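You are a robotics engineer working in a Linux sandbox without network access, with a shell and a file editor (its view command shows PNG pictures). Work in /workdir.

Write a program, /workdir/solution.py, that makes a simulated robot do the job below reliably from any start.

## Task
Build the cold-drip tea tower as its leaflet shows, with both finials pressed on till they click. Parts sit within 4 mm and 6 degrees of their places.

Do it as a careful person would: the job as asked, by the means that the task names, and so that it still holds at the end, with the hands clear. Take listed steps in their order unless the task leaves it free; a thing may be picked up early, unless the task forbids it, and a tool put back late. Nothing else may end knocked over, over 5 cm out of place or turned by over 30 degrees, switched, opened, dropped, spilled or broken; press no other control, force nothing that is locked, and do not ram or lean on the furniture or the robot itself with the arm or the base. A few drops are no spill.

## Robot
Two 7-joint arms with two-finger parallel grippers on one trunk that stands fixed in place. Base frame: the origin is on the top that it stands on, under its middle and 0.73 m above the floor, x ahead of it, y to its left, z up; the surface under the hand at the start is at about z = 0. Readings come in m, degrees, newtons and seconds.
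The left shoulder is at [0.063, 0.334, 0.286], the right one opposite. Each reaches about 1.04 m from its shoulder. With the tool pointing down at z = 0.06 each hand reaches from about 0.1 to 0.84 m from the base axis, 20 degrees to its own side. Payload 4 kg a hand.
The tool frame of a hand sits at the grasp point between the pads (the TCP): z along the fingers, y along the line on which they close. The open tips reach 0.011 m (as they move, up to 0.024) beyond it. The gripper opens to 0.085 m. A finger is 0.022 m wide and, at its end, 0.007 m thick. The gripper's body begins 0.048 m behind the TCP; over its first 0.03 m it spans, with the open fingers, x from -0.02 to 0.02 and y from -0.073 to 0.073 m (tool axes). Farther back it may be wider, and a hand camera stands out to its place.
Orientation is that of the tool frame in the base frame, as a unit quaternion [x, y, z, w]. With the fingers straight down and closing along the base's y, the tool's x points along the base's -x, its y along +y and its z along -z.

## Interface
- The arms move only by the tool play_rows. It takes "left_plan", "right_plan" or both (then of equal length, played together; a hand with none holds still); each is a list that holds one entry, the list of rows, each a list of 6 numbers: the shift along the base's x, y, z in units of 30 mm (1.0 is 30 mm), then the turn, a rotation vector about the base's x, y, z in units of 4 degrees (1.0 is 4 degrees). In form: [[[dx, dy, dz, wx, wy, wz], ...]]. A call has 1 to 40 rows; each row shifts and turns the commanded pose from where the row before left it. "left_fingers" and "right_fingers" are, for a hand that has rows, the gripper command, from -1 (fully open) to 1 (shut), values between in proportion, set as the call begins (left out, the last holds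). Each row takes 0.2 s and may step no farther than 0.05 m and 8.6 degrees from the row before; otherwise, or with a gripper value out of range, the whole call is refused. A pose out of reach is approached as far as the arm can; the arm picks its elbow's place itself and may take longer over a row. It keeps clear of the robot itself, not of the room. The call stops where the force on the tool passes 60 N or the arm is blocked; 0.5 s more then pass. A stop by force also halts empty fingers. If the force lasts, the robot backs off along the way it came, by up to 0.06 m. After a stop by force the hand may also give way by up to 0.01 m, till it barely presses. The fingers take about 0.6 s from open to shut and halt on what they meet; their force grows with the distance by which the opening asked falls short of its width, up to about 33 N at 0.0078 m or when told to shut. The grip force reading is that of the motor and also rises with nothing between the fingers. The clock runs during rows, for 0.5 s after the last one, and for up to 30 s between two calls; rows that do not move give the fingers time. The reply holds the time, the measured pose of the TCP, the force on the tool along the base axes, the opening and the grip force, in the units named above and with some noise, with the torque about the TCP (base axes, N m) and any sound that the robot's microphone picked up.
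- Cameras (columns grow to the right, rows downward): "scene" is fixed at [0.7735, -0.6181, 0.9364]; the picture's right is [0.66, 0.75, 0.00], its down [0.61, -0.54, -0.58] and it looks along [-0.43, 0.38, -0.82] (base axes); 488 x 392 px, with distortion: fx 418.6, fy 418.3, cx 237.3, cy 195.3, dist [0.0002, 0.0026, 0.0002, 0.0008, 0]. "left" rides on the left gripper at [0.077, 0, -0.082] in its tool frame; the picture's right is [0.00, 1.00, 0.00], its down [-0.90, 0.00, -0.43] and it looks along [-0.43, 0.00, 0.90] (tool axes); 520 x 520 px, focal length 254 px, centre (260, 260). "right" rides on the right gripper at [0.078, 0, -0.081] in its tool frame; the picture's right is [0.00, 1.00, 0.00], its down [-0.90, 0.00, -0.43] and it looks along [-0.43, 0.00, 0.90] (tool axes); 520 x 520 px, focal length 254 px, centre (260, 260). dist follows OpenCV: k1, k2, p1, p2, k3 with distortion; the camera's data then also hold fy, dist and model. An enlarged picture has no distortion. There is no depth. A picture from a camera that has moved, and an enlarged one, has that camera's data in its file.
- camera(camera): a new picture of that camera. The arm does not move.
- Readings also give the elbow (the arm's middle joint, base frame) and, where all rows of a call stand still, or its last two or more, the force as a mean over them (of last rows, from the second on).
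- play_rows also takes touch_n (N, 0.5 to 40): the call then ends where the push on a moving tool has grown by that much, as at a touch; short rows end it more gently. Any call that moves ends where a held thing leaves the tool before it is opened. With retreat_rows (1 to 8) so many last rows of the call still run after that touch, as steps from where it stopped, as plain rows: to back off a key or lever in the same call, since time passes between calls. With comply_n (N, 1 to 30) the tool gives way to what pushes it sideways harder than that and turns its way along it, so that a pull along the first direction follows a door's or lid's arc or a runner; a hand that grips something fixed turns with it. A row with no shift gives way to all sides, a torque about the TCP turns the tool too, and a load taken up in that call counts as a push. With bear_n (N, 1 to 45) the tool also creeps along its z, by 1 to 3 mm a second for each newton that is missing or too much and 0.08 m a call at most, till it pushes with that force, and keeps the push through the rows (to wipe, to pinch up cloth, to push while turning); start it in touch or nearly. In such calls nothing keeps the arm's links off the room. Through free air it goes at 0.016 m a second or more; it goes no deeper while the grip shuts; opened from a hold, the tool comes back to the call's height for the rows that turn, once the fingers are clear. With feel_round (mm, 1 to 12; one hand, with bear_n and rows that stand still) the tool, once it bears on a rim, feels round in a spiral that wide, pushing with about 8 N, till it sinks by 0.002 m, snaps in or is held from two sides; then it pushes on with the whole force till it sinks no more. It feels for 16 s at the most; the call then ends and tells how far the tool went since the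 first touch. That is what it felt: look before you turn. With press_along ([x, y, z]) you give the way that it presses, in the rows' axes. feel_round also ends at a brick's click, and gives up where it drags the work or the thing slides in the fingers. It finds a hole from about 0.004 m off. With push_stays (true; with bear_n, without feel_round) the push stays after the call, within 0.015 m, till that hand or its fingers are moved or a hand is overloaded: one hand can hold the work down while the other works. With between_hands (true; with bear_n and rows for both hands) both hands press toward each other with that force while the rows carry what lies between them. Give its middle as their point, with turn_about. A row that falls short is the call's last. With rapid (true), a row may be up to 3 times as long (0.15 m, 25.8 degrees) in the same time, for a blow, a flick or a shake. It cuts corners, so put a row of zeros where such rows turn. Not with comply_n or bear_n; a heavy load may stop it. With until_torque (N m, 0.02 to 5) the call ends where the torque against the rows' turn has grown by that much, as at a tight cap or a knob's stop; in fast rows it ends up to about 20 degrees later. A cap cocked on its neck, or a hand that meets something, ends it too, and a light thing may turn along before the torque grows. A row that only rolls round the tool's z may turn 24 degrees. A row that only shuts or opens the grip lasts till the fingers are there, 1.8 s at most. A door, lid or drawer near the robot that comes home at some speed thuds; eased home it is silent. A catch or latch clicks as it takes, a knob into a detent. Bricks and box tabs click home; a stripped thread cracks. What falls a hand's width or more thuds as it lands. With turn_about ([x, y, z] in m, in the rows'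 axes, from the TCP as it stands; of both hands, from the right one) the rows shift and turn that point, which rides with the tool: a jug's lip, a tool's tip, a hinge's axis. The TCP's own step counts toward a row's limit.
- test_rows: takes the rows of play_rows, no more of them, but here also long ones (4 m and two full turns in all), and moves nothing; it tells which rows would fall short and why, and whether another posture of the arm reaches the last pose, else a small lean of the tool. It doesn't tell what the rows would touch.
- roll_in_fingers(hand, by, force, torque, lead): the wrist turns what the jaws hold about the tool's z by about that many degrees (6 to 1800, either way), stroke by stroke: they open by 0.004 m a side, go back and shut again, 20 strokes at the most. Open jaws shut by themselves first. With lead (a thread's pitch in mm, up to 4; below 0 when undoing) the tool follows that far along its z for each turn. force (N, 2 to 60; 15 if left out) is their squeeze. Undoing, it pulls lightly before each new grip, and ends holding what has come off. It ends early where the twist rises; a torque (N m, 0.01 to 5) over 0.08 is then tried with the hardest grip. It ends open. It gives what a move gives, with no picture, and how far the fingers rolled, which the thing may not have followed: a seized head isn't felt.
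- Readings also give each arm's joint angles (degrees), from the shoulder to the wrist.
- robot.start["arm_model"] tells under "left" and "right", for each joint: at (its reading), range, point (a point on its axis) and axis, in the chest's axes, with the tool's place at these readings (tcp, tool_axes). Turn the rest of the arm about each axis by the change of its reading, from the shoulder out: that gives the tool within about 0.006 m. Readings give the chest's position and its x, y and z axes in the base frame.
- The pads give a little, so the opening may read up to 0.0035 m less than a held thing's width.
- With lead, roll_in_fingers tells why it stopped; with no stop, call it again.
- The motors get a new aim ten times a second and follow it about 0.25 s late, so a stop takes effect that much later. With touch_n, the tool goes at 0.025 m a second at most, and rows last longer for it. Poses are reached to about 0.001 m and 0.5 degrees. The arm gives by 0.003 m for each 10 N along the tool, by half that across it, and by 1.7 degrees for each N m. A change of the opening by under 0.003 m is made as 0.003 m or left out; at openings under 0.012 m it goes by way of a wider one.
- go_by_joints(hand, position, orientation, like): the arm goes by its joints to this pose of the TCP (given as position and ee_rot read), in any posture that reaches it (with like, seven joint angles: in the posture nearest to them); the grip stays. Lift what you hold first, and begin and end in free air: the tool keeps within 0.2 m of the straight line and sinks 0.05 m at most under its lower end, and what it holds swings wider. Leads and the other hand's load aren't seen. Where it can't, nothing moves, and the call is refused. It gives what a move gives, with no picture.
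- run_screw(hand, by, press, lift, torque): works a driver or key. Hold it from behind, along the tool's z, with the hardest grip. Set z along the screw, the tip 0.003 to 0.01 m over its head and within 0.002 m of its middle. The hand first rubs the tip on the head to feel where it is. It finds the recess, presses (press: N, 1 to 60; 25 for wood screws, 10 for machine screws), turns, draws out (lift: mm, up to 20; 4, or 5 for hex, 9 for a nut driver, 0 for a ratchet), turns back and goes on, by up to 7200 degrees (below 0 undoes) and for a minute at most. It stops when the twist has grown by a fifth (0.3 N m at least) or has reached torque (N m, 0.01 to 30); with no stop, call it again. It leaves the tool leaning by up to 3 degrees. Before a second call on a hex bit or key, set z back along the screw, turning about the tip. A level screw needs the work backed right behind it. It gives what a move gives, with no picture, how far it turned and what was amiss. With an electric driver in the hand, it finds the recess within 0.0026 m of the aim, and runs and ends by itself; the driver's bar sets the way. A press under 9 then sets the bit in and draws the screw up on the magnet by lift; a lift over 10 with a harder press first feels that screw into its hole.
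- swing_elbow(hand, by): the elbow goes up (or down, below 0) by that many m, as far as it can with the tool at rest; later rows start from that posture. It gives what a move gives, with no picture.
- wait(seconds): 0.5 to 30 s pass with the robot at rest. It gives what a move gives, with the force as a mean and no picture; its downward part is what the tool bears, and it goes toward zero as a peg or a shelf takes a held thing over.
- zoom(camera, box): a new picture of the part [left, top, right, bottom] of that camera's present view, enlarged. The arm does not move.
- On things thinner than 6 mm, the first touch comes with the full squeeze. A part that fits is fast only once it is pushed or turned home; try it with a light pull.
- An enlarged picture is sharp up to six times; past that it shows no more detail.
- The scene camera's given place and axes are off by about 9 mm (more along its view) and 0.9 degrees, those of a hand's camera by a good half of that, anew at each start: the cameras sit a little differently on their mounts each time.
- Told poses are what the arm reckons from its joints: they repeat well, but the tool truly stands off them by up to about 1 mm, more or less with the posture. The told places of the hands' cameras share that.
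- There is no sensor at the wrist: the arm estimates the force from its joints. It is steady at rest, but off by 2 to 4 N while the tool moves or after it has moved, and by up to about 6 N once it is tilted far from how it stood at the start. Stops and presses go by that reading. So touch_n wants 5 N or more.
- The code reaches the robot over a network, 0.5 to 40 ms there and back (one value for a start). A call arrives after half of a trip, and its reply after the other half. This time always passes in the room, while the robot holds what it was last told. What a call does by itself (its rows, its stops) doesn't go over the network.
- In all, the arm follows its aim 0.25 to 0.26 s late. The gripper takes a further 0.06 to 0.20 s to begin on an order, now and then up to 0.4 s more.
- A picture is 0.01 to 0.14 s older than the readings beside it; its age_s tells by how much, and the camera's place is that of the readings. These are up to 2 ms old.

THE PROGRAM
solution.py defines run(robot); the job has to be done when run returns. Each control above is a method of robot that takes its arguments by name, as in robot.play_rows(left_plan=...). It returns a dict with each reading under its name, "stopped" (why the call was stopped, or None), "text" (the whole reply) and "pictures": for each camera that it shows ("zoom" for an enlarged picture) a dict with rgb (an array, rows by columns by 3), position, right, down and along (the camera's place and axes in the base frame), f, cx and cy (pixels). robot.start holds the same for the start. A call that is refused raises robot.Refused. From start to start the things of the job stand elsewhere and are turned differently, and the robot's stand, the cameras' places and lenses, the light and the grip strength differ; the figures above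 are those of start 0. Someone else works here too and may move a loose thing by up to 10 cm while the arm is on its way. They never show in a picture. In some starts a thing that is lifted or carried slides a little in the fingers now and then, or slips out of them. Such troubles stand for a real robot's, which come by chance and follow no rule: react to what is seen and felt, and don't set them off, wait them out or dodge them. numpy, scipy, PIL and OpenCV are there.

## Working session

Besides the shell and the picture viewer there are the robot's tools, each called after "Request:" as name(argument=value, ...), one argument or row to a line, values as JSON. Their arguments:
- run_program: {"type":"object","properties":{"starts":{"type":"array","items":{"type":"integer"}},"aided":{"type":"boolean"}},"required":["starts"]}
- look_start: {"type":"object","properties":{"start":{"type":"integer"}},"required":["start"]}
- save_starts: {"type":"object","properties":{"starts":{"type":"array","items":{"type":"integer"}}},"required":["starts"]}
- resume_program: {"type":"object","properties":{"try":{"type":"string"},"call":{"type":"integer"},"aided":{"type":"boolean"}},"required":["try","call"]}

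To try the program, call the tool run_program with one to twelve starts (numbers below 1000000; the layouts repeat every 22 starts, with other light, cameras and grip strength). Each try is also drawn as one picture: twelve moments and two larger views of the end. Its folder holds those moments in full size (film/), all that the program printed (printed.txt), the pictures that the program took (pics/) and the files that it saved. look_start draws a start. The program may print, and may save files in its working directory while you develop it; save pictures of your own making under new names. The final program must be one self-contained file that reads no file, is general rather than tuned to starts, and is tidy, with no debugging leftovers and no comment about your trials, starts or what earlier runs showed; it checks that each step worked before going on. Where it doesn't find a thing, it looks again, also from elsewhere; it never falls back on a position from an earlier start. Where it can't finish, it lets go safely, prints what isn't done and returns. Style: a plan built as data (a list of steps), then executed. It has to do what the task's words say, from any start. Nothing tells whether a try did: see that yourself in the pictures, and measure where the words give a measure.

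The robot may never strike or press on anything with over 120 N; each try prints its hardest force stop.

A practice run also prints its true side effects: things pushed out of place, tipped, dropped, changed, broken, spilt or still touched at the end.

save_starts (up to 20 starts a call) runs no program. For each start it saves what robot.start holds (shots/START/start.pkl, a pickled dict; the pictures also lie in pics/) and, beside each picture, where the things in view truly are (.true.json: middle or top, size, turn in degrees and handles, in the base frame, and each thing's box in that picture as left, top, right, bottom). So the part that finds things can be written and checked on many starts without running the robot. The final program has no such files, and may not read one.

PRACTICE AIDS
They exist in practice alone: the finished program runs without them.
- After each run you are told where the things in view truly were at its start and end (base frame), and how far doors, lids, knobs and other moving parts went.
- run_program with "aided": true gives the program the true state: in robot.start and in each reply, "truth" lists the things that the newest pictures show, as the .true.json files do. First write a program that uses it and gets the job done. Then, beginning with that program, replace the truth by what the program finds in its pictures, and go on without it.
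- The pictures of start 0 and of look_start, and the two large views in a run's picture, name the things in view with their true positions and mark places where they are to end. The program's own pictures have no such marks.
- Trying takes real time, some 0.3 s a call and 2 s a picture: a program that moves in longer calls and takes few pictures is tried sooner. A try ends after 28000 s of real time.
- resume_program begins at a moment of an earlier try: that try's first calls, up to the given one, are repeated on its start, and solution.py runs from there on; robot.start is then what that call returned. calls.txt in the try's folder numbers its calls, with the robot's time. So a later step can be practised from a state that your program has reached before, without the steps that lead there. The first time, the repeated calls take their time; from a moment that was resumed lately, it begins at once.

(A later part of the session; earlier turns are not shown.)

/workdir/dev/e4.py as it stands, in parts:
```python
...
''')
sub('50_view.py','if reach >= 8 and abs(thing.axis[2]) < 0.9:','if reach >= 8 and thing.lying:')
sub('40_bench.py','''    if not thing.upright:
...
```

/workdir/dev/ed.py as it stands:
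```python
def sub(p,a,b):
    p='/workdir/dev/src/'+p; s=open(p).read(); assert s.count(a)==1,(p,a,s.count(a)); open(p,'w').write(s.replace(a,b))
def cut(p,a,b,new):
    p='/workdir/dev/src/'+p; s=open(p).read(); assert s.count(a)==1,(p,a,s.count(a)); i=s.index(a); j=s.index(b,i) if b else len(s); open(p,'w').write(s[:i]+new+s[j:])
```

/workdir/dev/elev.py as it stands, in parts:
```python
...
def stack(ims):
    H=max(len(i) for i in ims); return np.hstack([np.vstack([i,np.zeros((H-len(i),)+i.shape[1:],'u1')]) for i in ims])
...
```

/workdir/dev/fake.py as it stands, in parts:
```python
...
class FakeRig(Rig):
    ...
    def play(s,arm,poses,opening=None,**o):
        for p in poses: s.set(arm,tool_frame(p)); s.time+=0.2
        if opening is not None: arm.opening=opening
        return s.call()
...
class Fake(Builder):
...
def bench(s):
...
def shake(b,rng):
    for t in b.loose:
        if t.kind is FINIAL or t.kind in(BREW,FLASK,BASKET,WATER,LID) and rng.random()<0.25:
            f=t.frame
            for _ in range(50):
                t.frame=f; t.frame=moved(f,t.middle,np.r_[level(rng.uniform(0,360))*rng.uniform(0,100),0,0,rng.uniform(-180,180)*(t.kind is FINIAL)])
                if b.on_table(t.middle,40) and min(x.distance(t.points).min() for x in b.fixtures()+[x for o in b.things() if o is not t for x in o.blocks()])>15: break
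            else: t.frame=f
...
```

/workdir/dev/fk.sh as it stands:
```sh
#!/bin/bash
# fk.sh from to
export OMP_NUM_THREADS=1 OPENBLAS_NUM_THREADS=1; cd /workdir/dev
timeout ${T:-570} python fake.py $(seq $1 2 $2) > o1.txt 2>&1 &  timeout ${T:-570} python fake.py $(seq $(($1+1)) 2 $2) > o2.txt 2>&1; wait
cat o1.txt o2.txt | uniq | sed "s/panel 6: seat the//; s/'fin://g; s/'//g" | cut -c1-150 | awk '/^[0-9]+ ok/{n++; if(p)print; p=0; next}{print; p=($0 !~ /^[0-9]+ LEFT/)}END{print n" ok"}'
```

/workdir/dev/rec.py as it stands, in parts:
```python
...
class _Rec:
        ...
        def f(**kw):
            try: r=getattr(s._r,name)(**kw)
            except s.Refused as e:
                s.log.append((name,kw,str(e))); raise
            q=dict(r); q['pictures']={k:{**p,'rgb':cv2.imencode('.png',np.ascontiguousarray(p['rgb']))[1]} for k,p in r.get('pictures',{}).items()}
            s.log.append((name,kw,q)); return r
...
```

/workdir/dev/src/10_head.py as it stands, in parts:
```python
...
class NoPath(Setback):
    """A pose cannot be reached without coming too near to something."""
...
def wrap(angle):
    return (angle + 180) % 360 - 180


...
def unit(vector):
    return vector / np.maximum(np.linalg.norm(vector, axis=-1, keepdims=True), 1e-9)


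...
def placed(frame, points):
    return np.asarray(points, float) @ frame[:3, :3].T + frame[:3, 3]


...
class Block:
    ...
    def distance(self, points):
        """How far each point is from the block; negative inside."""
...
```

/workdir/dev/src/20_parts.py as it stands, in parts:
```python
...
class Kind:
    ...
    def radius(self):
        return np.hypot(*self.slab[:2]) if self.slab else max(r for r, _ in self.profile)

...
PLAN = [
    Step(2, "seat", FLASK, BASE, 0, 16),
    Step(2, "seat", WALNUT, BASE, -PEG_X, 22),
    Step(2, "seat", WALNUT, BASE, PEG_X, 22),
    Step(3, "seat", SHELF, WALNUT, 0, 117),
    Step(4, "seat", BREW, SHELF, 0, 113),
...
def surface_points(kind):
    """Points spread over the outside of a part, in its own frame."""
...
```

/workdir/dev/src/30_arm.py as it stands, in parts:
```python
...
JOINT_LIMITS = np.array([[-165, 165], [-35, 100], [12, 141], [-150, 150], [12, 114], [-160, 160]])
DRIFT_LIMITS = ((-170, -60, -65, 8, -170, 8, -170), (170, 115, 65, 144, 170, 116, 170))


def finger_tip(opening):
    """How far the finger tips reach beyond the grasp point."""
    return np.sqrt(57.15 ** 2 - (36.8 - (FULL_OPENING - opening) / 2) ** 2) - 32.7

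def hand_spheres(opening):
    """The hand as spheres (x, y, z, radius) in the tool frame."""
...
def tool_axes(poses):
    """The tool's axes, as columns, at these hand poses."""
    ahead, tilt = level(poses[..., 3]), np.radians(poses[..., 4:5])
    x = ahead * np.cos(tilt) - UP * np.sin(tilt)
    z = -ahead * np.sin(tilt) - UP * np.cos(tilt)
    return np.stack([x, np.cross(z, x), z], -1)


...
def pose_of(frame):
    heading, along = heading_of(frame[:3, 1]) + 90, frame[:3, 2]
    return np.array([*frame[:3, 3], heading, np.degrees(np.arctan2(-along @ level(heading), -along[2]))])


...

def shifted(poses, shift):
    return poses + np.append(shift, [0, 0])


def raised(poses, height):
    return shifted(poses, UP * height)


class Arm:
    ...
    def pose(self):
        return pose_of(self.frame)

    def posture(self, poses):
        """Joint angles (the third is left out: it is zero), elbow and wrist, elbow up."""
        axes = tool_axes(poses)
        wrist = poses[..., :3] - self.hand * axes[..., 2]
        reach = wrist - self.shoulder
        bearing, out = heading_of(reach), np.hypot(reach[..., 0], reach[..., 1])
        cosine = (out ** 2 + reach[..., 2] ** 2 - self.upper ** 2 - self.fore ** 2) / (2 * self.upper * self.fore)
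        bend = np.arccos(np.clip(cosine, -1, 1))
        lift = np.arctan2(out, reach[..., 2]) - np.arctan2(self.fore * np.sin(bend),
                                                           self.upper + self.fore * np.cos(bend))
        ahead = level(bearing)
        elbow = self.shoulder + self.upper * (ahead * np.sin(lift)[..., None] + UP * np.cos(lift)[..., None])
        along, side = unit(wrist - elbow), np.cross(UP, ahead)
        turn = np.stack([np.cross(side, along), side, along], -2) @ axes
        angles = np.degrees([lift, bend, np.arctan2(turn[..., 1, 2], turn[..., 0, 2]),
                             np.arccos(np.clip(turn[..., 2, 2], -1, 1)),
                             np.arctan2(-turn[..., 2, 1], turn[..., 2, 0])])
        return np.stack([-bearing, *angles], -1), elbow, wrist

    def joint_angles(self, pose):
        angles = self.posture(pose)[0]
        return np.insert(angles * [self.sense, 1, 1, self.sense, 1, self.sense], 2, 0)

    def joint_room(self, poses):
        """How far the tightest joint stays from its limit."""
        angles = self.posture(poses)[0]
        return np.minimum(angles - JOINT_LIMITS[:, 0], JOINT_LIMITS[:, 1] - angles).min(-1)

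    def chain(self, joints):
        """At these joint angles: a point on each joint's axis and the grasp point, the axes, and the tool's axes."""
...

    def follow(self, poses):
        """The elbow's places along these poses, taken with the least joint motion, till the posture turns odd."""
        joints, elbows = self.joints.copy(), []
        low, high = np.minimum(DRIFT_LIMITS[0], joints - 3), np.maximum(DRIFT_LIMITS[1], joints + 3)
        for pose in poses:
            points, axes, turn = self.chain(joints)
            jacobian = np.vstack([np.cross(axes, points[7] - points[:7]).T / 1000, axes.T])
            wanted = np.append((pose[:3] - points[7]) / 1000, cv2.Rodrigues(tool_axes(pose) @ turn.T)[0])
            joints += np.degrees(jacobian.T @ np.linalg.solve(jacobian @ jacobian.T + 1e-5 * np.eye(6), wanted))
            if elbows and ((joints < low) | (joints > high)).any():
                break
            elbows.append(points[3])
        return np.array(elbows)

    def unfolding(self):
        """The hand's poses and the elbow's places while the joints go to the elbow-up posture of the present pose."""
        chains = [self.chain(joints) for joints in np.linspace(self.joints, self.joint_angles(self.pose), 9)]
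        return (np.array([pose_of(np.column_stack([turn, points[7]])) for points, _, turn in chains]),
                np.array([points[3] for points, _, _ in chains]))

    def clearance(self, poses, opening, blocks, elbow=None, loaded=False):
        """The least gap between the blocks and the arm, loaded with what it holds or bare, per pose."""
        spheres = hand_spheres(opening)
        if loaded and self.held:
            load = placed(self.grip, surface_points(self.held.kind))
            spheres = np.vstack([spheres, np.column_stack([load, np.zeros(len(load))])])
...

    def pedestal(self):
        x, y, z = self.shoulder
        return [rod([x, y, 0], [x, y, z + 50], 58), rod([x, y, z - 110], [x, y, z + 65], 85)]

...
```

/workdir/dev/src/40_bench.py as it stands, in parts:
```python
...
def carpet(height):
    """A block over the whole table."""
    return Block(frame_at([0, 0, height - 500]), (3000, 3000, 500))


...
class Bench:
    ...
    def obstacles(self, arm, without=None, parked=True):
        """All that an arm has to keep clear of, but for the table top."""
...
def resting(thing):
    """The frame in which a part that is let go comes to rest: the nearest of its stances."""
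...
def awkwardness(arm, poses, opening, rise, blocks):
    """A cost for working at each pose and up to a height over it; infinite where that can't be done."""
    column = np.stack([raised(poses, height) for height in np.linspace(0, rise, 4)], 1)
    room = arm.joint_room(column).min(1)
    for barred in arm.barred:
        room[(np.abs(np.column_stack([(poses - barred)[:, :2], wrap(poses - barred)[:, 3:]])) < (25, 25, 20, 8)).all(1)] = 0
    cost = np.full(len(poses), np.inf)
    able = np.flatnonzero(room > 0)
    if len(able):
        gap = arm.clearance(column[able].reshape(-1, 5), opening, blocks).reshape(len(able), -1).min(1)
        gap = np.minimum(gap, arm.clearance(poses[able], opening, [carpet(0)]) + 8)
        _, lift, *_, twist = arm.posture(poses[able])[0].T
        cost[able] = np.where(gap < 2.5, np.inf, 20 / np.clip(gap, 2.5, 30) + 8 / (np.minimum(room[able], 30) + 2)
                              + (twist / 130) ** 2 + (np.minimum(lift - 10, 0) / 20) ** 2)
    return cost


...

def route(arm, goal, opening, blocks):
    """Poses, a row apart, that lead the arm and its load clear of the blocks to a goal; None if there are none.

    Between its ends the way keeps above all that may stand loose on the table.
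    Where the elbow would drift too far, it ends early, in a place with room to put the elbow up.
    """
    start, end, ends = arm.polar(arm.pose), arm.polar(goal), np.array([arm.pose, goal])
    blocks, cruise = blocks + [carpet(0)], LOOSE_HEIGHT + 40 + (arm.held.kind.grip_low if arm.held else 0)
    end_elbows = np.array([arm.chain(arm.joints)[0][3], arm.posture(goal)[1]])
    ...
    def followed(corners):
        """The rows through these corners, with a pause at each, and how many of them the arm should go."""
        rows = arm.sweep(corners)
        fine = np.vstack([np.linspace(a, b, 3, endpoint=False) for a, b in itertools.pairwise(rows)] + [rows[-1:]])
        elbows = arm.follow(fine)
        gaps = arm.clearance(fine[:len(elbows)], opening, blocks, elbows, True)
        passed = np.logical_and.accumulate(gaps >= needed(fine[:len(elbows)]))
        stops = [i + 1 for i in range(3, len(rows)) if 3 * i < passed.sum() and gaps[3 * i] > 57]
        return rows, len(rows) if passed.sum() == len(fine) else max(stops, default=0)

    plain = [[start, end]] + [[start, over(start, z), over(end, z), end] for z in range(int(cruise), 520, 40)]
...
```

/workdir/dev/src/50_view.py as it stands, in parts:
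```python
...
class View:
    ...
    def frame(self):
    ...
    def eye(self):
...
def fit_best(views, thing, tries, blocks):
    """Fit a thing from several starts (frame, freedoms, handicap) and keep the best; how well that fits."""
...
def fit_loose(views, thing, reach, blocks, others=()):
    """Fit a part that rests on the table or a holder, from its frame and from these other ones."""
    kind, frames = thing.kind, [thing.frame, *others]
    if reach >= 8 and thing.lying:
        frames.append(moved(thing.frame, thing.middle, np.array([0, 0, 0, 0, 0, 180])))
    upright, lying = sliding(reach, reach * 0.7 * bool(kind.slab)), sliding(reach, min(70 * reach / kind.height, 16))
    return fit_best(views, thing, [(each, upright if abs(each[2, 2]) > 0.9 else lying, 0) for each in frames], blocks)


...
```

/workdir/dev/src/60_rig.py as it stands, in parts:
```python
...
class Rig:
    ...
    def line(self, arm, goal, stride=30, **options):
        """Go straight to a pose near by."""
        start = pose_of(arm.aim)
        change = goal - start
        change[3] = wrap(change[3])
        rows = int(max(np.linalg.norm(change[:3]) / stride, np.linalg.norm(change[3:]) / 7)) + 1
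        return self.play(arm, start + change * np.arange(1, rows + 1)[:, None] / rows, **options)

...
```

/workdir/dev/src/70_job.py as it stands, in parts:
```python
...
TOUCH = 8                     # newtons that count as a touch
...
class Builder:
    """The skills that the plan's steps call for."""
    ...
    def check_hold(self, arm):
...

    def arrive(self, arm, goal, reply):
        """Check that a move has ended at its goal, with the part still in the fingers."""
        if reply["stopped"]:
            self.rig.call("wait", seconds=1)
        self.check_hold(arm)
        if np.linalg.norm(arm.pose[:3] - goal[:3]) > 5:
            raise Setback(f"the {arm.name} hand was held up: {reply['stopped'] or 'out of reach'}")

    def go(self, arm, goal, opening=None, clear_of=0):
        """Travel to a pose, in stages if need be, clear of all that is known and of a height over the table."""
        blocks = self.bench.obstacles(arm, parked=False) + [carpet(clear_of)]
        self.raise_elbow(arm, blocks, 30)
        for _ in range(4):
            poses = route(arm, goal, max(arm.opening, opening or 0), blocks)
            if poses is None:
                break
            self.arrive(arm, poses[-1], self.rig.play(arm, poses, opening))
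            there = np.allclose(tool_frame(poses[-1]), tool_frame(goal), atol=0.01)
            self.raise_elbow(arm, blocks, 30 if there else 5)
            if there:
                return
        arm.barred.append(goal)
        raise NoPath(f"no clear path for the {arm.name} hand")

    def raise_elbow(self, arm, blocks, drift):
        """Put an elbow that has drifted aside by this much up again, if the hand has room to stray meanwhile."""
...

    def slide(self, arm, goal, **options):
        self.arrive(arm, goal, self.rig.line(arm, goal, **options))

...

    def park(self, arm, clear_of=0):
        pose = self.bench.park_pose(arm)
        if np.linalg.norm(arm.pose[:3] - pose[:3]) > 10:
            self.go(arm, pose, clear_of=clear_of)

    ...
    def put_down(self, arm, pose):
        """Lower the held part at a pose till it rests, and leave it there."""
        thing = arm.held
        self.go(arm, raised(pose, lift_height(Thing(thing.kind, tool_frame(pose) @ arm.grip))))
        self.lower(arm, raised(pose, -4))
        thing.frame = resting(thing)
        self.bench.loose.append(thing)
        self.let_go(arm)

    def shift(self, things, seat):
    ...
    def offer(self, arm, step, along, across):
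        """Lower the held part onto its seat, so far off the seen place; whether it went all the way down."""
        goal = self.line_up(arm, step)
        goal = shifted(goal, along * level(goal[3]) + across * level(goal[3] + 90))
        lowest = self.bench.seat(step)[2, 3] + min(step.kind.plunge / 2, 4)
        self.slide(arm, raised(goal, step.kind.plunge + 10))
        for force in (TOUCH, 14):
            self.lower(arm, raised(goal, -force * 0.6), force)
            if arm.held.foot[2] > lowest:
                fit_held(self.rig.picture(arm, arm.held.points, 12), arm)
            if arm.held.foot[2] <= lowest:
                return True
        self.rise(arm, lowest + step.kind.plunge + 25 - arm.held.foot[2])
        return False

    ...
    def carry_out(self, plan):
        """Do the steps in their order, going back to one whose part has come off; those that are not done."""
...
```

View /workdir/dev/a.png

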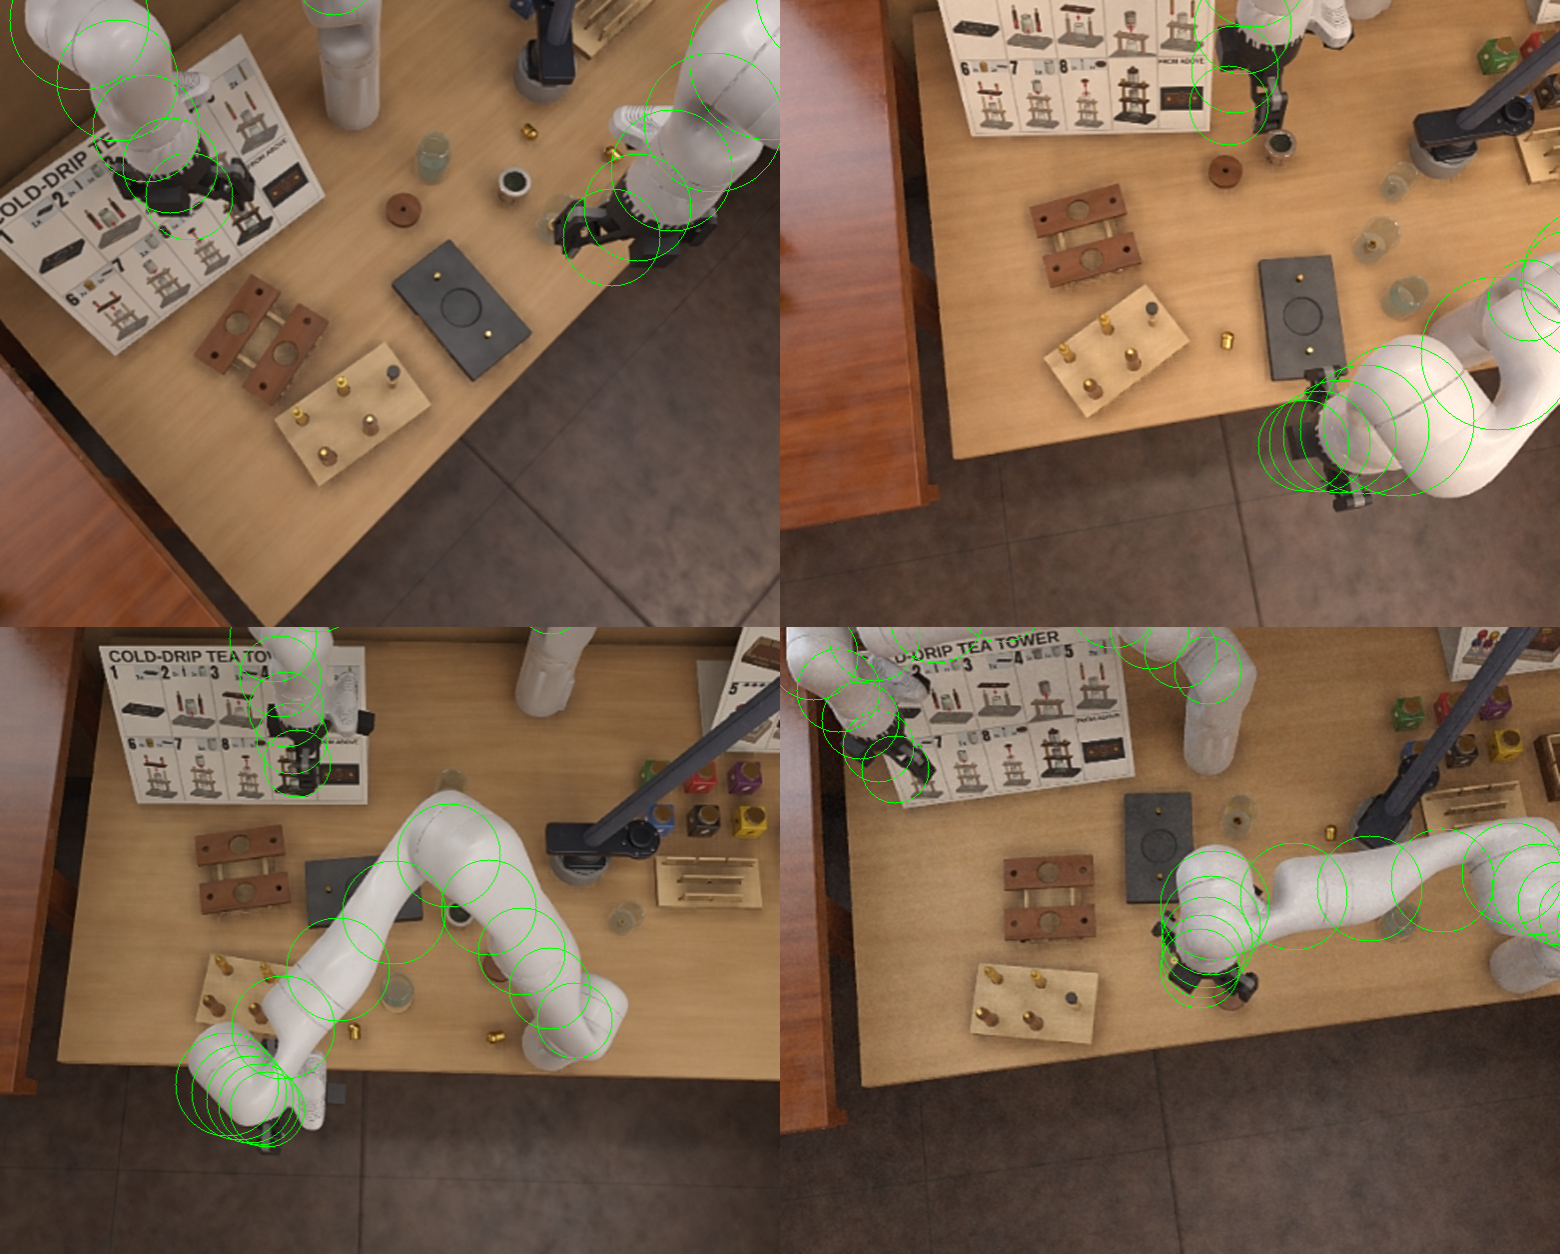

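```bash
cd /workdir/dev; cat ed.py; grep -n "clearance(" src/* *.py | cut -c1-170; cat fake.py
```

```text
def sub(p,a,b):
    p='/workdir/dev/src/'+p; s=open(p).read(); assert s.count(a)==1,(p,a,s.count(a)); open(p,'w').write(s.replace(a,b))
def cut(p,a,b,new):
    p='/workdir/dev/src/'+p; s=open(p).read(); assert s.count(a)==1,(p,a,s.count(a)); i=s.index(a); j=s.index(b,i) if b else len(s); open(p,'w').write(s[:i]+new+s[j:])
src/30_arm.py:185:    def clearance(self, poses, opening, blocks, elbow=None, loaded=False):
src/40_bench.py:150:        gap = arm.clearance(column[able].reshape(-1, 5), opening, blocks).reshape(len(able), -1).min(1)
src/40_bench.py:151:        gap = np.minimum(gap, arm.clearance(poses[able], opening, [carpet(0)]) + 8)
src/40_bench.py:300:    end_gaps = arm.clearance(ends, opening, blocks, end_elbows, True)
src/40_bench.py:319:                and (arm.clearance(poses, opening, blocks, None, True) >= needed(poses)).all())
src/40_bench.py:326:        gaps = arm.clearance(fine[:len(elbows)], opening, blocks, elbows, True)
src/70_job.py:60:            if arm.clearance(poses, arm.opening, blocks, elbows, True).min() > min(20 + stray, 50):
e5.py:37:    gaps, least_room = arm.clearance(ends, opening, blocks, end_elbows, True), min(0, arm.joint_room(ends).min() - 1)
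e5.py:55:        return elbows is not None and (arm.clearance(poses, opening, blocks, elbows, True) >= needed).all()
e8.py:31:    end_gaps = arm.clearance(ends, opening, blocks, end_elbows, True)
e8.py:50:                and (arm.clearance(poses, opening, blocks, None, True) >= needed(poses)).all())
e8.py:57:        gaps = arm.clearance(fine[:len(elbows)], opening, blocks, elbows, True)
e8.py:104:            if arm.clearance(poses, arm.opening, blocks, elbows, True).min() > min(20 + stray, 50):
t10.py:13:print(arm.clearance(poses,op,b.obstacles(arm)),arm.clearance(poses,85,b.obstacles(arm)))
t10.py:22:    print(z,arm.joint_room(fine).min(),arm.clearance(fine,op,b.obstacles(arm),None,True).min(),None if el is None else arm.clearance(fine,op,b.obstacles(arm),el
t27.py:9:        print('   joints',arm.joints.round(),'goal',arm.joint_angles(goal).round(),'gaps',arm.clearance(ends,opening,blocks,el,True).round(1),'room',arm.joint_ro
"""Kinematic dry run of the plan with perfect sight."""
from held import *
import layouts, traceback
from t17 import true_leaflet
def known():
    try: return pickle.load(open('lay.pkl','rb'))
    except Exception: pass
    K={}
    for run in sorted(glob.glob('/workdir/runs/0[12][0-9]_*/log.pkl')):
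        run=run.split('/')[-2]; s=int(run.split('start')[1])%22
        if run<'019': continue
        L=Log(run); m=marks(L,'seat')
        if not m: continue
        b=full_bench(L,m[0]); K[s]=dict(edge=b.edge,leaflet=true_leaflet(L)[0].frame@frame_at([-10,0,17.3]),things=[(t.kind.name,t.frame) for t in b.things()])
    pickle.dump(K,open('lay.pkl','wb')); return K
class FakeRig(Rig):
    def __init__(s,arms): s.arms=arms; s.snaps=0; s.time=0; s.b=None
    def set(s,arm,frame):
        for _ in range(3):
            points,axes,turn=arm.chain(arm.joints); J=np.vstack([np.cross(axes,points[7]-points[:7]).T/1000,axes.T])
            w=np.append((frame[:3,3]-points[7])/1000,cv2.Rodrigues(frame[:3,:3]@turn.T)[0])
            arm.joints=arm.joints+np.degrees(J.T@np.linalg.solve(J@J.T+1e-5*np.eye(6),w))
        arm.frame=arm.aim=frame
        if arm.held: arm.held.frame=frame@arm.grip
    def call(s,*a,**k): return dict(stopped=None,text='')
    def picture(s,*a): return None
    def play(s,arm,poses,opening=None,**o):
        for p in poses: s.set(arm,tool_frame(p)); s.time+=0.2
        if opening is not None: arm.opening=opening
        return s.call()
    def fingers(s,arm,opening):
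        arm.opening=opening
        if opening==0: arm.opening=min(s.b.loose,key=lambda t:np.linalg.norm(t.points-arm.pose[:3],axis=1).min()).kind.width
    def unfold(s,arm,pose): s.n=getattr(s,'n',0)+1; arm.joints=arm.joint_angles(pose); s.set(arm,tool_frame(pose)); return s.call()
class Fake(Builder):
    def __init__(s,b):
        s.bench=b; s.rig=FakeRig(b.arms); s.rig.b=b; s.pressed=[]; s.notes=[]
        for a in b.arms: s.rig.unfold(a,b.park_pose(a))
    def sight(s,*a): pass
    check_neighbours=inspect=search=sight
    def sight_tower(s,*a): return [0]
    def lower(s,arm,goal,force=8): s.rig.line(arm,raised(goal,4))
    def press(s,step): s.rig.snaps=len(s.pressed)-1; Builder.press(s,step)
    def put_down(s,arm,pose): s.notes.append('%s:%s%d>%d'%(arm.held.kind.name[:3],arm.name[0],pose_of(arm.source)[4],pose[4])); Builder.put_down(s,arm,pose)
layouts.fit=layouts.fit_held=lambda *a:1
K=known(); layouts.ATTEMPTS=4
def bench(s):
    b=bench_of(s); b.leaflet=None; T=truth_of(s); left=b.holders[0].foot[1]>0
    for t in T:
        if t['name']=='leaflet': b.leaflet=Thing(LEAFLET,frame_at(np.array(t['centre'])*1000,t['yaw']+90,-60)@frame_at([-10,0,17.3]))
    if s==7: b.loose.append(Thing(FINIAL,stood(FINIAL,FINIAL.stances[0],np.array([400,30,0.]),30)))
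    k=K.get(s) or K[1 if left else 9]
    b.edge=k['edge']; b.leaflet=b.leaflet or Thing(LEAFLET,k['leaflet'])
    if s in K:
        th=[Thing(KINDS[n],f) for n,f in k['things']]; b.loose+=[t for t in th if t.kind in(BREW,FLASK) and not any(o.kind is t.kind for o in b.loose)]
    return b
def shake(b,rng):
    for t in b.loose:
        if t.kind is FINIAL or t.kind in(BREW,FLASK,BASKET,WATER,LID) and rng.random()<0.25:
            f=t.frame
            for _ in range(50):
                t.frame=f; t.frame=moved(f,t.middle,np.r_[level(rng.uniform(0,360))*rng.uniform(0,100),0,0,rng.uniform(-180,180)*(t.kind is FINIAL)])
                if b.on_table(t.middle,40) and min(x.distance(t.points).min() for x in b.fixtures()+[x for o in b.things() if o is not t for x in o.blocks()])>15: break
            else: t.frame=f
if __name__=='__main__':
    for a in sys.argv[1:]:
        s=int(a); b=bench(s%22)
        if s>=22: shake(b,np.random.default_rng(s))
        plan=[st for st in PLAN if any(t.kind is st.kind for t in b.loose)]
        plan=[st for st in plan if st.on is BASE or any(p.kind is st.on for p in plan)]
        F=Fake(b); t0=time.time(); left=F.carry_out(plan); F.stand_back(); print(s,'LEFT %d'%len(left) if left else 'ok',F.notes,'u%d %.0fs %.0fs'%(F.rig.n,F.rig.time,time.time()-t0),flush=True)
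```

```bash
cd /workdir/dev; cp -r src src_022; python - <<'E'
from ed import *
sub('30_arm.py','''DRIFT_LIMITS = ((-170, -60, -65, 8, -170, 8, -170), (170, 115, 65, 144, 170, 116, 170))
''','''DRIFT_LIMITS = ((-170, -60, -65, 8, -170, 8, -170), (170, 115, 65, 144, 170, 116, 170))
# The links as spheres: how far along from the elbow to the wrist or to the shoulder, and the radius.
FOREARM = np.array([(0, 92), (0.2, 70), (0.4, 60), (0.6, 60), (0.8, 62), (1, 75)])
UPPER_ARM = np.array([(0.15, 85), (0.3, 70), (0.45, 66), (0.6, 66)])
NO_HAND = np.zeros((0, 4))
''')
cut('30_arm.py','    def clearance(self','    def pedestal','''    def laden(self, opening):
        """The hand and what it holds, as spheres in the tool frame."""
        load = placed(self.grip, surface_points(self.held.kind)) if self.held else np.zeros((0, 3))
        return np.vstack([hand_spheres(opening), np.column_stack([load, np.zeros(len(load))])])

    def clearance(self, poses, hand, blocks, elbow=None):
        """The least gap between the blocks and the arm with these spheres for a hand, per pose; 60 at the most."""
        _, elbow_up, wrist = self.posture(poses)
        elbow = elbow_up if elbow is None else elbow
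        links = [elbow + (wrist - elbow) * t for t in FOREARM[:, 0]]
        links += [elbow + (self.shoulder - elbow) * t for t in UPPER_ARM[:, 0]]
        points = np.concatenate([np.stack(links, 1),
                                 poses[:, None, :3] + hand[:, :3] @ tool_axes(poses).transpose(0, 2, 1)], 1)
        radii = np.concatenate([FOREARM[:, 1], UPPER_ARM[:, 1], hand[:, 3]])
        some = [*range(len(links)), *range(len(links), len(radii), 4)]
        gap = np.full(len(poses), 60.0)
        for block in blocks:
            near = block.distance(points[:, some]).min(1) < 155
            if near.any():
                gap[near] = np.minimum(gap[near], (block.distance(points[near]) - radii).min(1))
        return gap

''')
sub('30_arm.py','''def shifted(poses, shift):''','''def straight(start, goal, stride):
    """The poses, a row apart, that lead straight from one pose to another."""
    change = goal - start
    change[3] = wrap(change[3])
    rows = int(max(np.linalg.norm(change[:3]) / stride, np.linalg.norm(change[3:]) / 7)) + 1
    return start + change * np.arange(1, rows + 1)[:, None] / rows


def shifted(poses, shift):''')
cut('60_rig.py','        start = pose_of(arm.aim)','\n    def fingers','''        return self.play(arm, straight(pose_of(arm.aim), goal, stride), **options)
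''')
sub('40_bench.py','''        gap = arm.clearance(column[able].reshape(-1, 5), opening, blocks).reshape(len(able), -1).min(1)
        gap = np.minimum(gap, arm.clearance(poses[able], opening, [carpet(0)]) + 8)''','''        gap = arm.clearance(column[able].reshape(-1, 5), hand, blocks).reshape(len(able), -1).min(1)
        gap = np.minimum(gap, arm.clearance(poses[able], hand, [carpet(0)]) + 8)''')
cut('40_bench.py','    room = arm.joint_room(column).min(1)','    cost = np.full','''    room, hand = arm.joint_room(column).min(1), hand_spheres(opening)
    for barred in arm.barred:
        apart = np.column_stack([(poses - barred)[:, :2], wrap(poses - barred)[:, 3:]])
        room[(np.abs(apart) < (25, 25, 20, 8)).all(1)] = 0
''')
sub('40_bench.py','def route(arm, goal, opening, blocks):','def route(arm, goal, hand, blocks):')
sub('40_bench.py','arm.clearance(ends, opening, blocks, end_elbows, True)','arm.clearance(ends, hand, blocks, end_elbows)')
sub('40_bench.py','arm.clearance(poses, opening, blocks, None, True)','arm.clearance(poses, hand, blocks)')
sub('40_bench.py','opening, blocks, elbows, True)','hand, blocks, elbows)')
sub('40_bench.py','''        return rows, len(rows) if passed.sum() == len(fine) else max(stops, default=0)
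''','''        drifted = np.linalg.norm(elbows[-1] - end_elbows[1]) > 130
        return rows, max(stops, default=0) if passed.sum() < len(fine) or drifted and stops else len(rows)
''')
sub('70_job.py','poses = route(arm, goal, max(arm.opening, opening or 0), blocks)','poses = route(arm, goal, arm.laden(max(arm.opening, opening or 0)), blocks)')
sub('70_job.py','arm.clearance(poses, arm.opening, blocks, elbows, True)','arm.clearance(poses, arm.laden(arm.opening), blocks, elbows)')
sub('70_job.py','''        self.check_hold(arm)
        if np.linalg.norm(arm.pose[:3] - goal[:3]) > 5:
''','''        self.check_hold(arm)
        if "leant on" in reply["text"]:
            self.refuse(arm, goal)
        if np.linalg.norm(arm.pose[:3] - goal[:3]) > 5:
''')
sub('70_job.py','''    def arrive(self, arm, goal, reply):''','''    def refuse(self, arm, goal):
        """Give up a goal, so that another one is chosen next time."""
        arm.barred.append(goal)
        raise NoPath(f"no clear path for the {arm.name} hand")

    def arrive(self, arm, goal, reply):''')
sub('70_job.py','''                return
        arm.barred.append(goal)
        raise NoPath(f"no clear path for the {arm.name} hand")
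''','''                return
        self.refuse(arm, goal)
''')
cut('70_job.py','    def slide(self','    def park(','''    def check_links(self, arm, goal):
        """Make sure that the elbow, as it now stands, stays clear of everything on the way straight down to a pose."""
        poses = straight(arm.pose, goal, 12)
        elbows = arm.follow(poses)
        if arm.clearance(poses[:len(elbows)], NO_HAND, self.bench.obstacles(arm), elbows).min() < -5:
            self.refuse(arm, goal)

    def slide(self, arm, goal, **options):
        if goal[2] < arm.pose[2] - 3:
            self.check_links(arm, goal)
        self.arrive(arm, goal, self.rig.line(arm, goal, **options))

    def rise(self, arm, height):
        self.slide(arm, raised(pose_of(arm.aim), height), stride=10)

    def lower(self, arm, goal, force=TOUCH):
        """Go down towards a pose till the hand, or what it holds, bears on something."""
        self.check_links(arm, goal)
        reply = self.rig.line(arm, goal, stride=3, touch_n=force)
        self.arrive(arm, arm.pose, reply)

''')
sub('70_job.py','''        self.lower(arm, raised(pose, -4))
        thing.frame = resting(thing)
''','''        self.lower(arm, raised(pose, -4))
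        if arm.pose[2] - pose[2] > max(thing.kind.height - thing.kind.grip_low, 10):
            self.refuse(arm, pose)
        thing.frame = resting(thing)
''')
sub('70_job.py','min(step.kind.plunge / 2, 4)','min(step.kind.plunge / 2, 6)')
sub('50_view.py','''    return fit_best(views, thing, [(each, upright if abs(each[2, 2]) > 0.9 else lying, 0) for each in frames], blocks)''',
'''    tries = [(frame, upright if abs(frame[2, 2]) > 0.9 else lying, 0.08 * (frame[2, 2] < -0.9)) for frame in frames]
    return fit_best(views, thing, tries, blocks)''')
E
sed -i 's/def lower(s,arm,goal,force=8): s.rig.line/def lower(s,arm,goal,force=8): s.check_links(arm,goal); s.rig.line/' fake.py; grep -n "text" src/60_rig.py; python lg.py 022_start43 236 248 | cut -c1-200; time ./fk.sh 0 21
```

```text
20:        self.snaps += "heard: snap" in reply["text"]
48:            if reply["stopped"] or "out of reach" in reply["text"]:
236    fit sight walnut column 1 q 0.90 [0.  0.4 0. ] [0. 0. 0.]
237 play l 1  t206 [586.2 284.4 174.8  60.   15. ] o37.7 f [ 0. -0.  0.] q3 24  
238 play l 16 {'touch_n': 8} t210 [586.8 284.8  98.2  60.   15. ] o37.7 f [ 0. -1.  2.] q3 23  
239 zoom left [145, 210, 373, 438]
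241    fit sight walnut column 1 q 0.89 [-0.  -0.1  0. ] [0. 0. 0.]
242 play l 1  t211 [586.9 284.7  98.7  60.   15. ] o37.7 f [ 0. -1.  2.] q3 23  
243 play l 1 {'fingers': 1.0} t212 [586.9 284.6  98.7  60.   15. ] o20.0 f [ 0. -1.  2.] q3 23  
244 play l 8  t214 [586.1 284.4 175.5  60.   14.9] o0.0 f [0. 0. 1.] q3 24 stopped in row 8 (left hand): the held thing left  
245 wait r 0 {'seconds': 1} t216 [ 428.5 -237.7  428.7   14.3   -0. ] o75.9 f [1. 0. 0.] q3 -12  
246 !! {'text': 'the walnut column is not where it was', 'where': ['seat', 'fetch', 'pick', 'rise', 'slide', 'arrive', 'check_hold']}
247 ## recover the walnut column is not where it was
panel 4: seat the leaf basket: no clear path for the left hand
 shelf: no clear path for the left hand
 finial (first): no clear path for the left hand
0 LEFT 7 [] u3 190s 65s
panel 2: seat the walnut column (second): no clear path for the left hand
panel 2: seat the walnut column (second): no clear path for the right hand
panel 2: seat the walnut column (second): no clear path for the left hand
2 LEFT 14 [] u4 39s 24s
panel 2: seat the walnut column (second): no clear path for the right hand
 finial (first): no clear path for the right hand
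4 LEFT 7 [l14>15, l14>15] u7 219s 67s
panel 2: seat the walnut column (second): no clear path for the right hand
panel 3: seat the shelf: no clear path for the left hand
6 LEFT 13 [] u4 64s 23s
panel 2: seat the walnut column (second): no clear path for the left hand
panel 2: seat the walnut column (second): no clear path for the right hand
8 LEFT 14 [] u3 39s 24s
panel 2: seat the flask: no clear path for the left hand
panel 2: seat the flask: the flask cannot be seated as it was held
panel 2: seat the flask: no clear path for the right hand
10 LEFT 16 [fla:l29>29] u2 40s 26s
panel 4: seat the leaf basket: no clear path for the left hand
 finial (first): no clear path for the right hand
 finial (second): no clear path for the right hand
12 ok [r22>-63, r15>15, r21>-63] u9 342s 47s
panel 2: seat the walnut column (first): no clear path for the right hand
panel 2: seat the walnut column (second): no clear path for the right hand
14 LEFT 14 [] u2 24s 29s
panel 2: seat the walnut column (first): no clear path for the right hand
panel 2: seat the walnut column (second): no clear path for the right hand
 finial (first): no clear path for the left hand
 finial (first): no clear path for the right hand
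 finial (second): the finial cannot be reached
16 LEFT 5 [r0>0, r14>15, r22>-63] u10 268s 59s
panel 5: seat the brass column (second): no clear path for the left hand
 finial (first): no clear path for the left hand
 finial (first): no clear path for the right hand
 finial (first): no clear path for the left hand
18 LEFT 7 [l14>15, l22>-63, l22>22] u11 225s 72s
panel 2: seat the walnut column (second): no clear path for the left hand
panel 2: seat the walnut column (second): no clear path for the right hand
panel 2: seat the walnut column (second): no clear path for the left hand
20 LEFT 14 [] u3 40s 24s
panel 2: seat the walnut column (second): no clear path for the right hand
panel 2: seat the walnut column (second): no clear path for the left hand
panel 3: seat the shelf: no clear path for the left hand
panel 3: seat the shelf: no clear path for the right hand
1 LEFT 13 [] u4 72s 30s
panel 2: seat the walnut column (second): no clear path for the right hand
 finial (first): no clear path for the right hand
 finial (second): no clear path for the right hand
 finial (second): the finial cannot be seated as it was held
 finial (second): no clear path for the right hand
 finial (second): the finial cannot be seated as it was held
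3 LEFT 5 [r22>-63, r0>0, r22>-63, r22>22, r0>0, r22>-63, r22>22] u8 281s 58s
panel 2: seat the walnut column (second): no clear path for the right hand
panel 2: seat the walnut column (second): no clear path for the left hand
5 LEFT 14 [fla:r0>0] u4 60s 23s
panel 2: seat the walnut column (second): no clear path for the right hand
 shelf: no clear path for the right hand
 shelf: the shelf cannot be seated as it was held
 shelf: the shelf cannot be reached
7 LEFT 8 [she:r29>29] u5 194s 26s
panel 2: seat the walnut column (second): no clear path for the left hand
 finial (first): no clear path for the right hand
 finial (first): no clear path for the left hand
 finial (first): no clear path for the right hand
9 LEFT 7 [l14>15] u6 192s 60s
panel 2: seat the walnut column (second): no clear path for the right hand
panel 2: seat the walnut column (second): no clear path for the left hand
 finial (first): no clear path for the left hand
 finial (first): no clear path for the right hand
 finial (second): no clear path for the left hand
 finial (second): no clear path for the right hand
11 LEFT 5 [r0>0, r14>15, r22>-63] u6 238s 89s
panel 3: seat the shelf: no clear path for the left hand
panel 3: seat the shelf: no clear path for the right hand
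panel 3: seat the shelf: no clear path for the left hand
13 LEFT 13 [] u4 55s 17s
panel 2: seat the walnut column (second): no clear path for the left hand
panel 2: seat the walnut column (second): no clear path for the right hand
 shelf: no clear path for the left hand
 finial (first): no clear path for the right hand
15 LEFT 7 [l0>0, l14>15] u6 219s 115s
panel 2: seat the walnut column (second): no clear path for the right hand
panel 2: seat the walnut column (second): no clear path for the left hand
panel 3: seat the shelf: no clear path for the left hand
panel 3: seat the shelf: the shelf cannot be reached
17 LEFT 13 [] u3 65s 24s
panel 2: seat the walnut column (first): no clear path for the left hand
panel 2: seat the walnut column (second): no clear path for the left hand
 finial (first): no clear path for the left hand
 finial (first): no clear path for the right hand
19 LEFT 7 [r14>15, r21>-63, r21>21] u8 239s 89s
panel 3: seat the shelf: the shelf cannot be reached
21 LEFT 13 [] u3 67s 3s
1 ok
real	8m53.731s
user	16m19.927s
sys	0m2.920s
```

```bash
cd /workdir/dev; python - <<'E'
from ed import *
sub('30_arm.py',', (0.45, 66), (0.6, 66)]',', (0.45, 62)]')
E
time ./fk.sh 0 21
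```

```text
 finial (second): no clear path for the right hand
2 ok [l43>-41, r22>22, r44>-41] u11 340s 27s
 finial (first): no clear path for the right hand
4 ok [r0>0, r29>-55, r0>0, r44>-41] u13 317s 24s
 finial (second): no clear path for the right hand
8 ok [l43>-41, r15>15, r44>-41] u14 352s 30s
 finial (second): no clear path for the right hand
5 ok [l43>-41, r14>15, r-42>43] u12 351s 50s
 finial (second): no clear path for the left hand
11 ok [r44>-41, l22>-63] u10 310s 18s
 finial (first): no clear path for the right hand
 finial (second): no clear path for the right hand
13 ok [r-14>-15, r-49>35, r29>30, r37>-47] u14 339s 28s
 finial (second): no clear path for the left hand
 finial (second): the finial cannot be reached
21 LEFT 5 [r44>-41] u9 241s 17s
21 ok
real	4m8.924s
user	7m34.210s
sys	0m2.025s
```

```bash
cd /workdir/dev; python - <<'E'
from ed import *
sub('30_arm.py',', (0.8, 62), (1, 75)])',', (0.8, 60)])')
sub('30_arm.py','NO_HAND =','WRIST = np.array([(-26, 50), (26, 50)])       # along the axis of its bend\nNO_HAND =')
cut('30_arm.py','        links = [elbow + (wrist','        some = ','''        axes = tool_axes(poses)
        bend = unit(np.cross(wrist - elbow, axes[..., 2]))
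        links = [elbow + (wrist - elbow) * t for t in FOREARM[:, 0]] + [wrist + bend * side for side in WRIST[:, 0]]
        links += [elbow + (self.shoulder - elbow) * t for t in UPPER_ARM[:, 0]]
        points = np.concatenate([np.stack(links, 1), poses[:, None, :3] + hand[:, :3] @ axes.transpose(0, 2, 1)], 1)
        radii = np.concatenate([FOREARM[:, 1], WRIST[:, 1], UPPER_ARM[:, 1], hand[:, 3]])
''')
E
cat t27.py; python t27.py 21 2 4 | cut -c1-260
```

```text
from fake import *
r0=layouts.route
def spy(arm,goal,opening,blocks):
    P=r0(arm,goal,opening,blocks)
    if P is not None: return P
    else:
        ends=np.array([arm.pose,goal]); el=np.array([arm.chain(arm.joints)[0][3],arm.posture(goal)[1]])
        print(' from',arm.name,arm.pose.round(),arm.polar(arm.pose).round(),'to',goal.round(),arm.polar(goal).round(),'held',bool(arm.held))
        print('   joints',arm.joints.round(),'goal',arm.joint_angles(goal).round(),'gaps',arm.clearance(ends,opening,blocks,el,True).round(1),'room',arm.joint_room(ends).round(1),[f.name for f in traceback.extract_stack()][-4:-1])
layouts.route=spy; layouts.ATTEMPTS=4
for s in map(int,sys.argv[1:]):
    b=bench(s%22); 
    if s>=22: shake(b,np.random.default_rng(s))
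    plan=[st for st in PLAN if any(t.kind is st.kind for t in b.loose)]
    F=Fake(b); left=F.carry_out(plan); print(s,len(left),F.notes)
panel 6: seat the finial (second): no clear path for the left hand
panel 6: seat the finial (second): the finial cannot be reached
panel 6: seat the finial (second): the finial cannot be reached
panel 6: seat the finial (second): the finial cannot be reached
21 5 ['fin:r44>-41']
panel 6: seat the finial (second): no clear path for the right hand
2 0 ['fin:l43>-41', 'fin:r22>22', 'fin:r44>-41']
panel 6: seat the finial (first): no clear path for the right hand
4 0 ['fin:r0>0', 'fin:r29>-55', 'fin:r0>0', 'fin:r44>-41']
```

```bash
cd /workdir/dev; cat > t27.py <<'E'
from fake import *
r0=layouts.route; H=[]
def spy(arm,goal,hand,blocks):
    P=r0(arm,goal,hand,blocks)
    ends=np.array([arm.pose,goal]); el=np.array([arm.chain(arm.joints)[0][3],arm.posture(goal)[1]])
    H.append(' %s %s q3 %d -> %s goal %s gaps %s'%(arm.name[0],arm.pose.round(),arm.joints[2],None if P is None else (len(P),P[-1].round()),goal.round(),arm.clearance(ends,hand,blocks,el).round()))
    return P
rf=Builder.refuse
def refuse(s,arm,goal):
    print([f.name for f in traceback.extract_stack()][-5:-1],arm.joints.round()); print('\n'.join(H[-4:])); rf(s,arm,goal)
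Builder.refuse=refuse
layouts.route=spy; layouts.ATTEMPTS=4
for s in map(int,sys.argv[1:]):
    b=bench(s%22); 
    if s>=22: shake(b,np.random.default_rng(s))
    plan=[st for st in PLAN if any(t.kind is st.kind for t in b.loose)]
    F=Fake(b); left=F.carry_out(plan); print(s,len(left),F.notes)
E
python t27.py 21 2 4 | cut -c1-220
```

```text
['shift', 'pick', 'slide', 'check_links'] [118.  33. -28. 138.   9.  42. -26.]
 l [310. 310. 303.  -5.  15.] q3 9 -> (4, array([307., 310., 306.,  -0.,   0.])) goal [307. 310. 306.   0.   0.] gaps [31. 34.]
 l [307. 310. 306.  -0.   0.] q3 8 -> (2, array([307., 310., 306.,  -0.,   0.])) goal [307. 310. 306.   0.   0.] gaps [30. 30.]
 l [307. 310. 306.  -0.   0.] q3 8 -> (13, array([111., 139., 277., -88.,   0.])) goal [-50. 276. 160. 232.  30.] gaps [36. 21.]
 l [111. 139. 277. -88.   0.] q3 0 -> (22, array([ -50.,  276.,  160., -128.,   30.])) goal [-50. 276. 160. 232.  30.] gaps [59. 21.]
panel 6: seat the finial (second): no clear path for the left hand
panel 6: seat the finial (second): the finial cannot be reached
panel 6: seat the finial (second): the finial cannot be reached
panel 6: seat the finial (second): the finial cannot be reached
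21 5 ['fin:r44>-41']
['shift', 'pick', 'slide', 'check_links'] [ 50.  81. -56.  45.  17. 102. 124.]
 r [380. 110. 306.  60.   0.] q3 -8 -> (2, array([380., 110., 306.,  60.,   0.])) goal [380. 110. 306.  60.   0.] gaps [30. 30.]
 r [380. 110. 306.  60.   0.] q3 -8 -> (21, array([100.,  89., 160., 145.,  22.])) goal [100.  89. 160. 145.  22.] gaps [36. 37.]
 r [100.  89.  79. 145.  22.] q3 -22 -> (8, array([119., 161.,  78., 190.,  22.])) goal [119. 161.  78. 190.  22.] gaps [24. 26.]
 r [119. 161.  68. 190.  22.] q3 -27 -> (11, array([134., 168., 160., 210., -50.])) goal [134. 168. 160. 210. -50.] gaps [28. 12.]
panel 6: seat the finial (second): no clear path for the right hand
2 0 ['fin:l43>-41', 'fin:r22>22', 'fin:r44>-41']
['fetch', 'pick', 'slide', 'check_links'] [103.  46.  43.  92. -36.  57.  27.]
 r [165. 164.  76.  84.   0.] q3 -13 -> (9, array([162., 167.,  76.,  30.,   0.])) goal [162. 167.  76. 390.   0.] gaps [20. 34.]
 r [162. 167.  66.  30.   0.] q3 1 -> (27, array([157., 164., 160., 210.,  30.])) goal [ 157.  164.  160. -150.   30.] gaps [28. 34.]
 r [157. 164.  78. 210.  30.] q3 6 -> (14, array([183., 169.,  86., 180., -56.])) goal [183. 169.  86. 180. -56.] gaps [20. 60.]
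 r [183. 169.  76. 180. -56.] q3 0 -> (17, array([166., 169., 160.,  75.,   0.])) goal [166. 169. 160.  75.   0.] gaps [30. 15.]
panel 6: seat the finial (first): no clear path for the right hand
4 0 ['fin:r0>0', 'fin:r29>-55', 'fin:r0>0', 'fin:r44>-41']
```

```bash
cd /workdir/dev; python - <<'E'
from ed import *
cut('30_arm.py','    def follow(self','    def laden(','''    def follow(self, poses):
        """Joint angles and elbow along these poses, taken with the least joint motion, till the posture turns odd."""
        joints, track = self.joints, []
        low, high = np.minimum(DRIFT_LIMITS[0], joints - 3), np.maximum(DRIFT_LIMITS[1], joints + 3)
        points, axes, turn = self.chain(joints)
        for pose in poses:
            jacobian = np.vstack([np.cross(axes, points[7] - points[:7]).T / 1000, axes.T])
            wanted = np.append((pose[:3] - points[7]) / 1000, cv2.Rodrigues(tool_axes(pose) @ turn.T)[0])
            joints = joints + np.degrees(jacobian.T @ np.linalg.solve(jacobian @ jacobian.T + 1e-5 * np.eye(6), wanted))
            if track and ((joints < low) | (joints > high)).any():
                break
            points, axes, turn = self.chain(joints)
            track.append((joints, points[3]))
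        return map(np.array, zip(*track))

    def can_unfold(self, joints, pose, hand, blocks):
        """Whether there is room to go from these joint angles to the elbow-up posture, while the hand strays."""
        chains = [self.chain(between) for between in np.linspace(joints, self.joint_angles(pose), 7)]
        poses = np.array([pose_of(np.column_stack([turn, points[7]])) for points, _, turn in chains])
        elbows = np.array([points[3] for points, _, _ in chains])
        stray = np.linalg.norm(poses[:, :3] - poses[0, :3], axis=1).max()
        return (self.joint_room(pose) > 0 and self.clearance(poses, hand[:0], blocks, elbows).min() > 5
                and self.clearance(poses, hand, blocks, elbows, links=False).min() > min(20 + stray, 50))

''')
E
sed -n '/def laden/,/def pedestal/p' src/30_arm.py
```

```text
    def laden(self, opening):
        """The hand and what it holds, as spheres in the tool frame."""
        load = placed(self.grip, surface_points(self.held.kind)) if self.held else np.zeros((0, 3))
        return np.vstack([hand_spheres(opening), np.column_stack([load, np.zeros(len(load))])])

    def clearance(self, poses, hand, blocks, elbow=None):
        """The least gap between the blocks and the arm with these spheres for a hand, per pose; 60 at the most."""
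        _, elbow_up, wrist = self.posture(poses)
        elbow = elbow_up if elbow is None else elbow
        axes = tool_axes(poses)
        bend = unit(np.cross(wrist - elbow, axes[..., 2]))
        links = [elbow + (wrist - elbow) * t for t in FOREARM[:, 0]] + [wrist + bend * side for side in WRIST[:, 0]]
        links += [elbow + (self.shoulder - elbow) * t for t in UPPER_ARM[:, 0]]
        points = np.concatenate([np.stack(links, 1), poses[:, None, :3] + hand[:, :3] @ axes.transpose(0, 2, 1)], 1)
        radii = np.concatenate([FOREARM[:, 1], WRIST[:, 1], UPPER_ARM[:, 1], hand[:, 3]])
        some = [*range(len(links)), *range(len(links), len(radii), 4)]
        gap = np.full(len(poses), 60.0)
        for block in blocks:
            near = block.distance(points[:, some]).min(1) < 155
            if near.any():
                gap[near] = np.minimum(gap[near], (block.distance(points[near]) - radii).min(1))
        return gap

    def pedestal(self):
```

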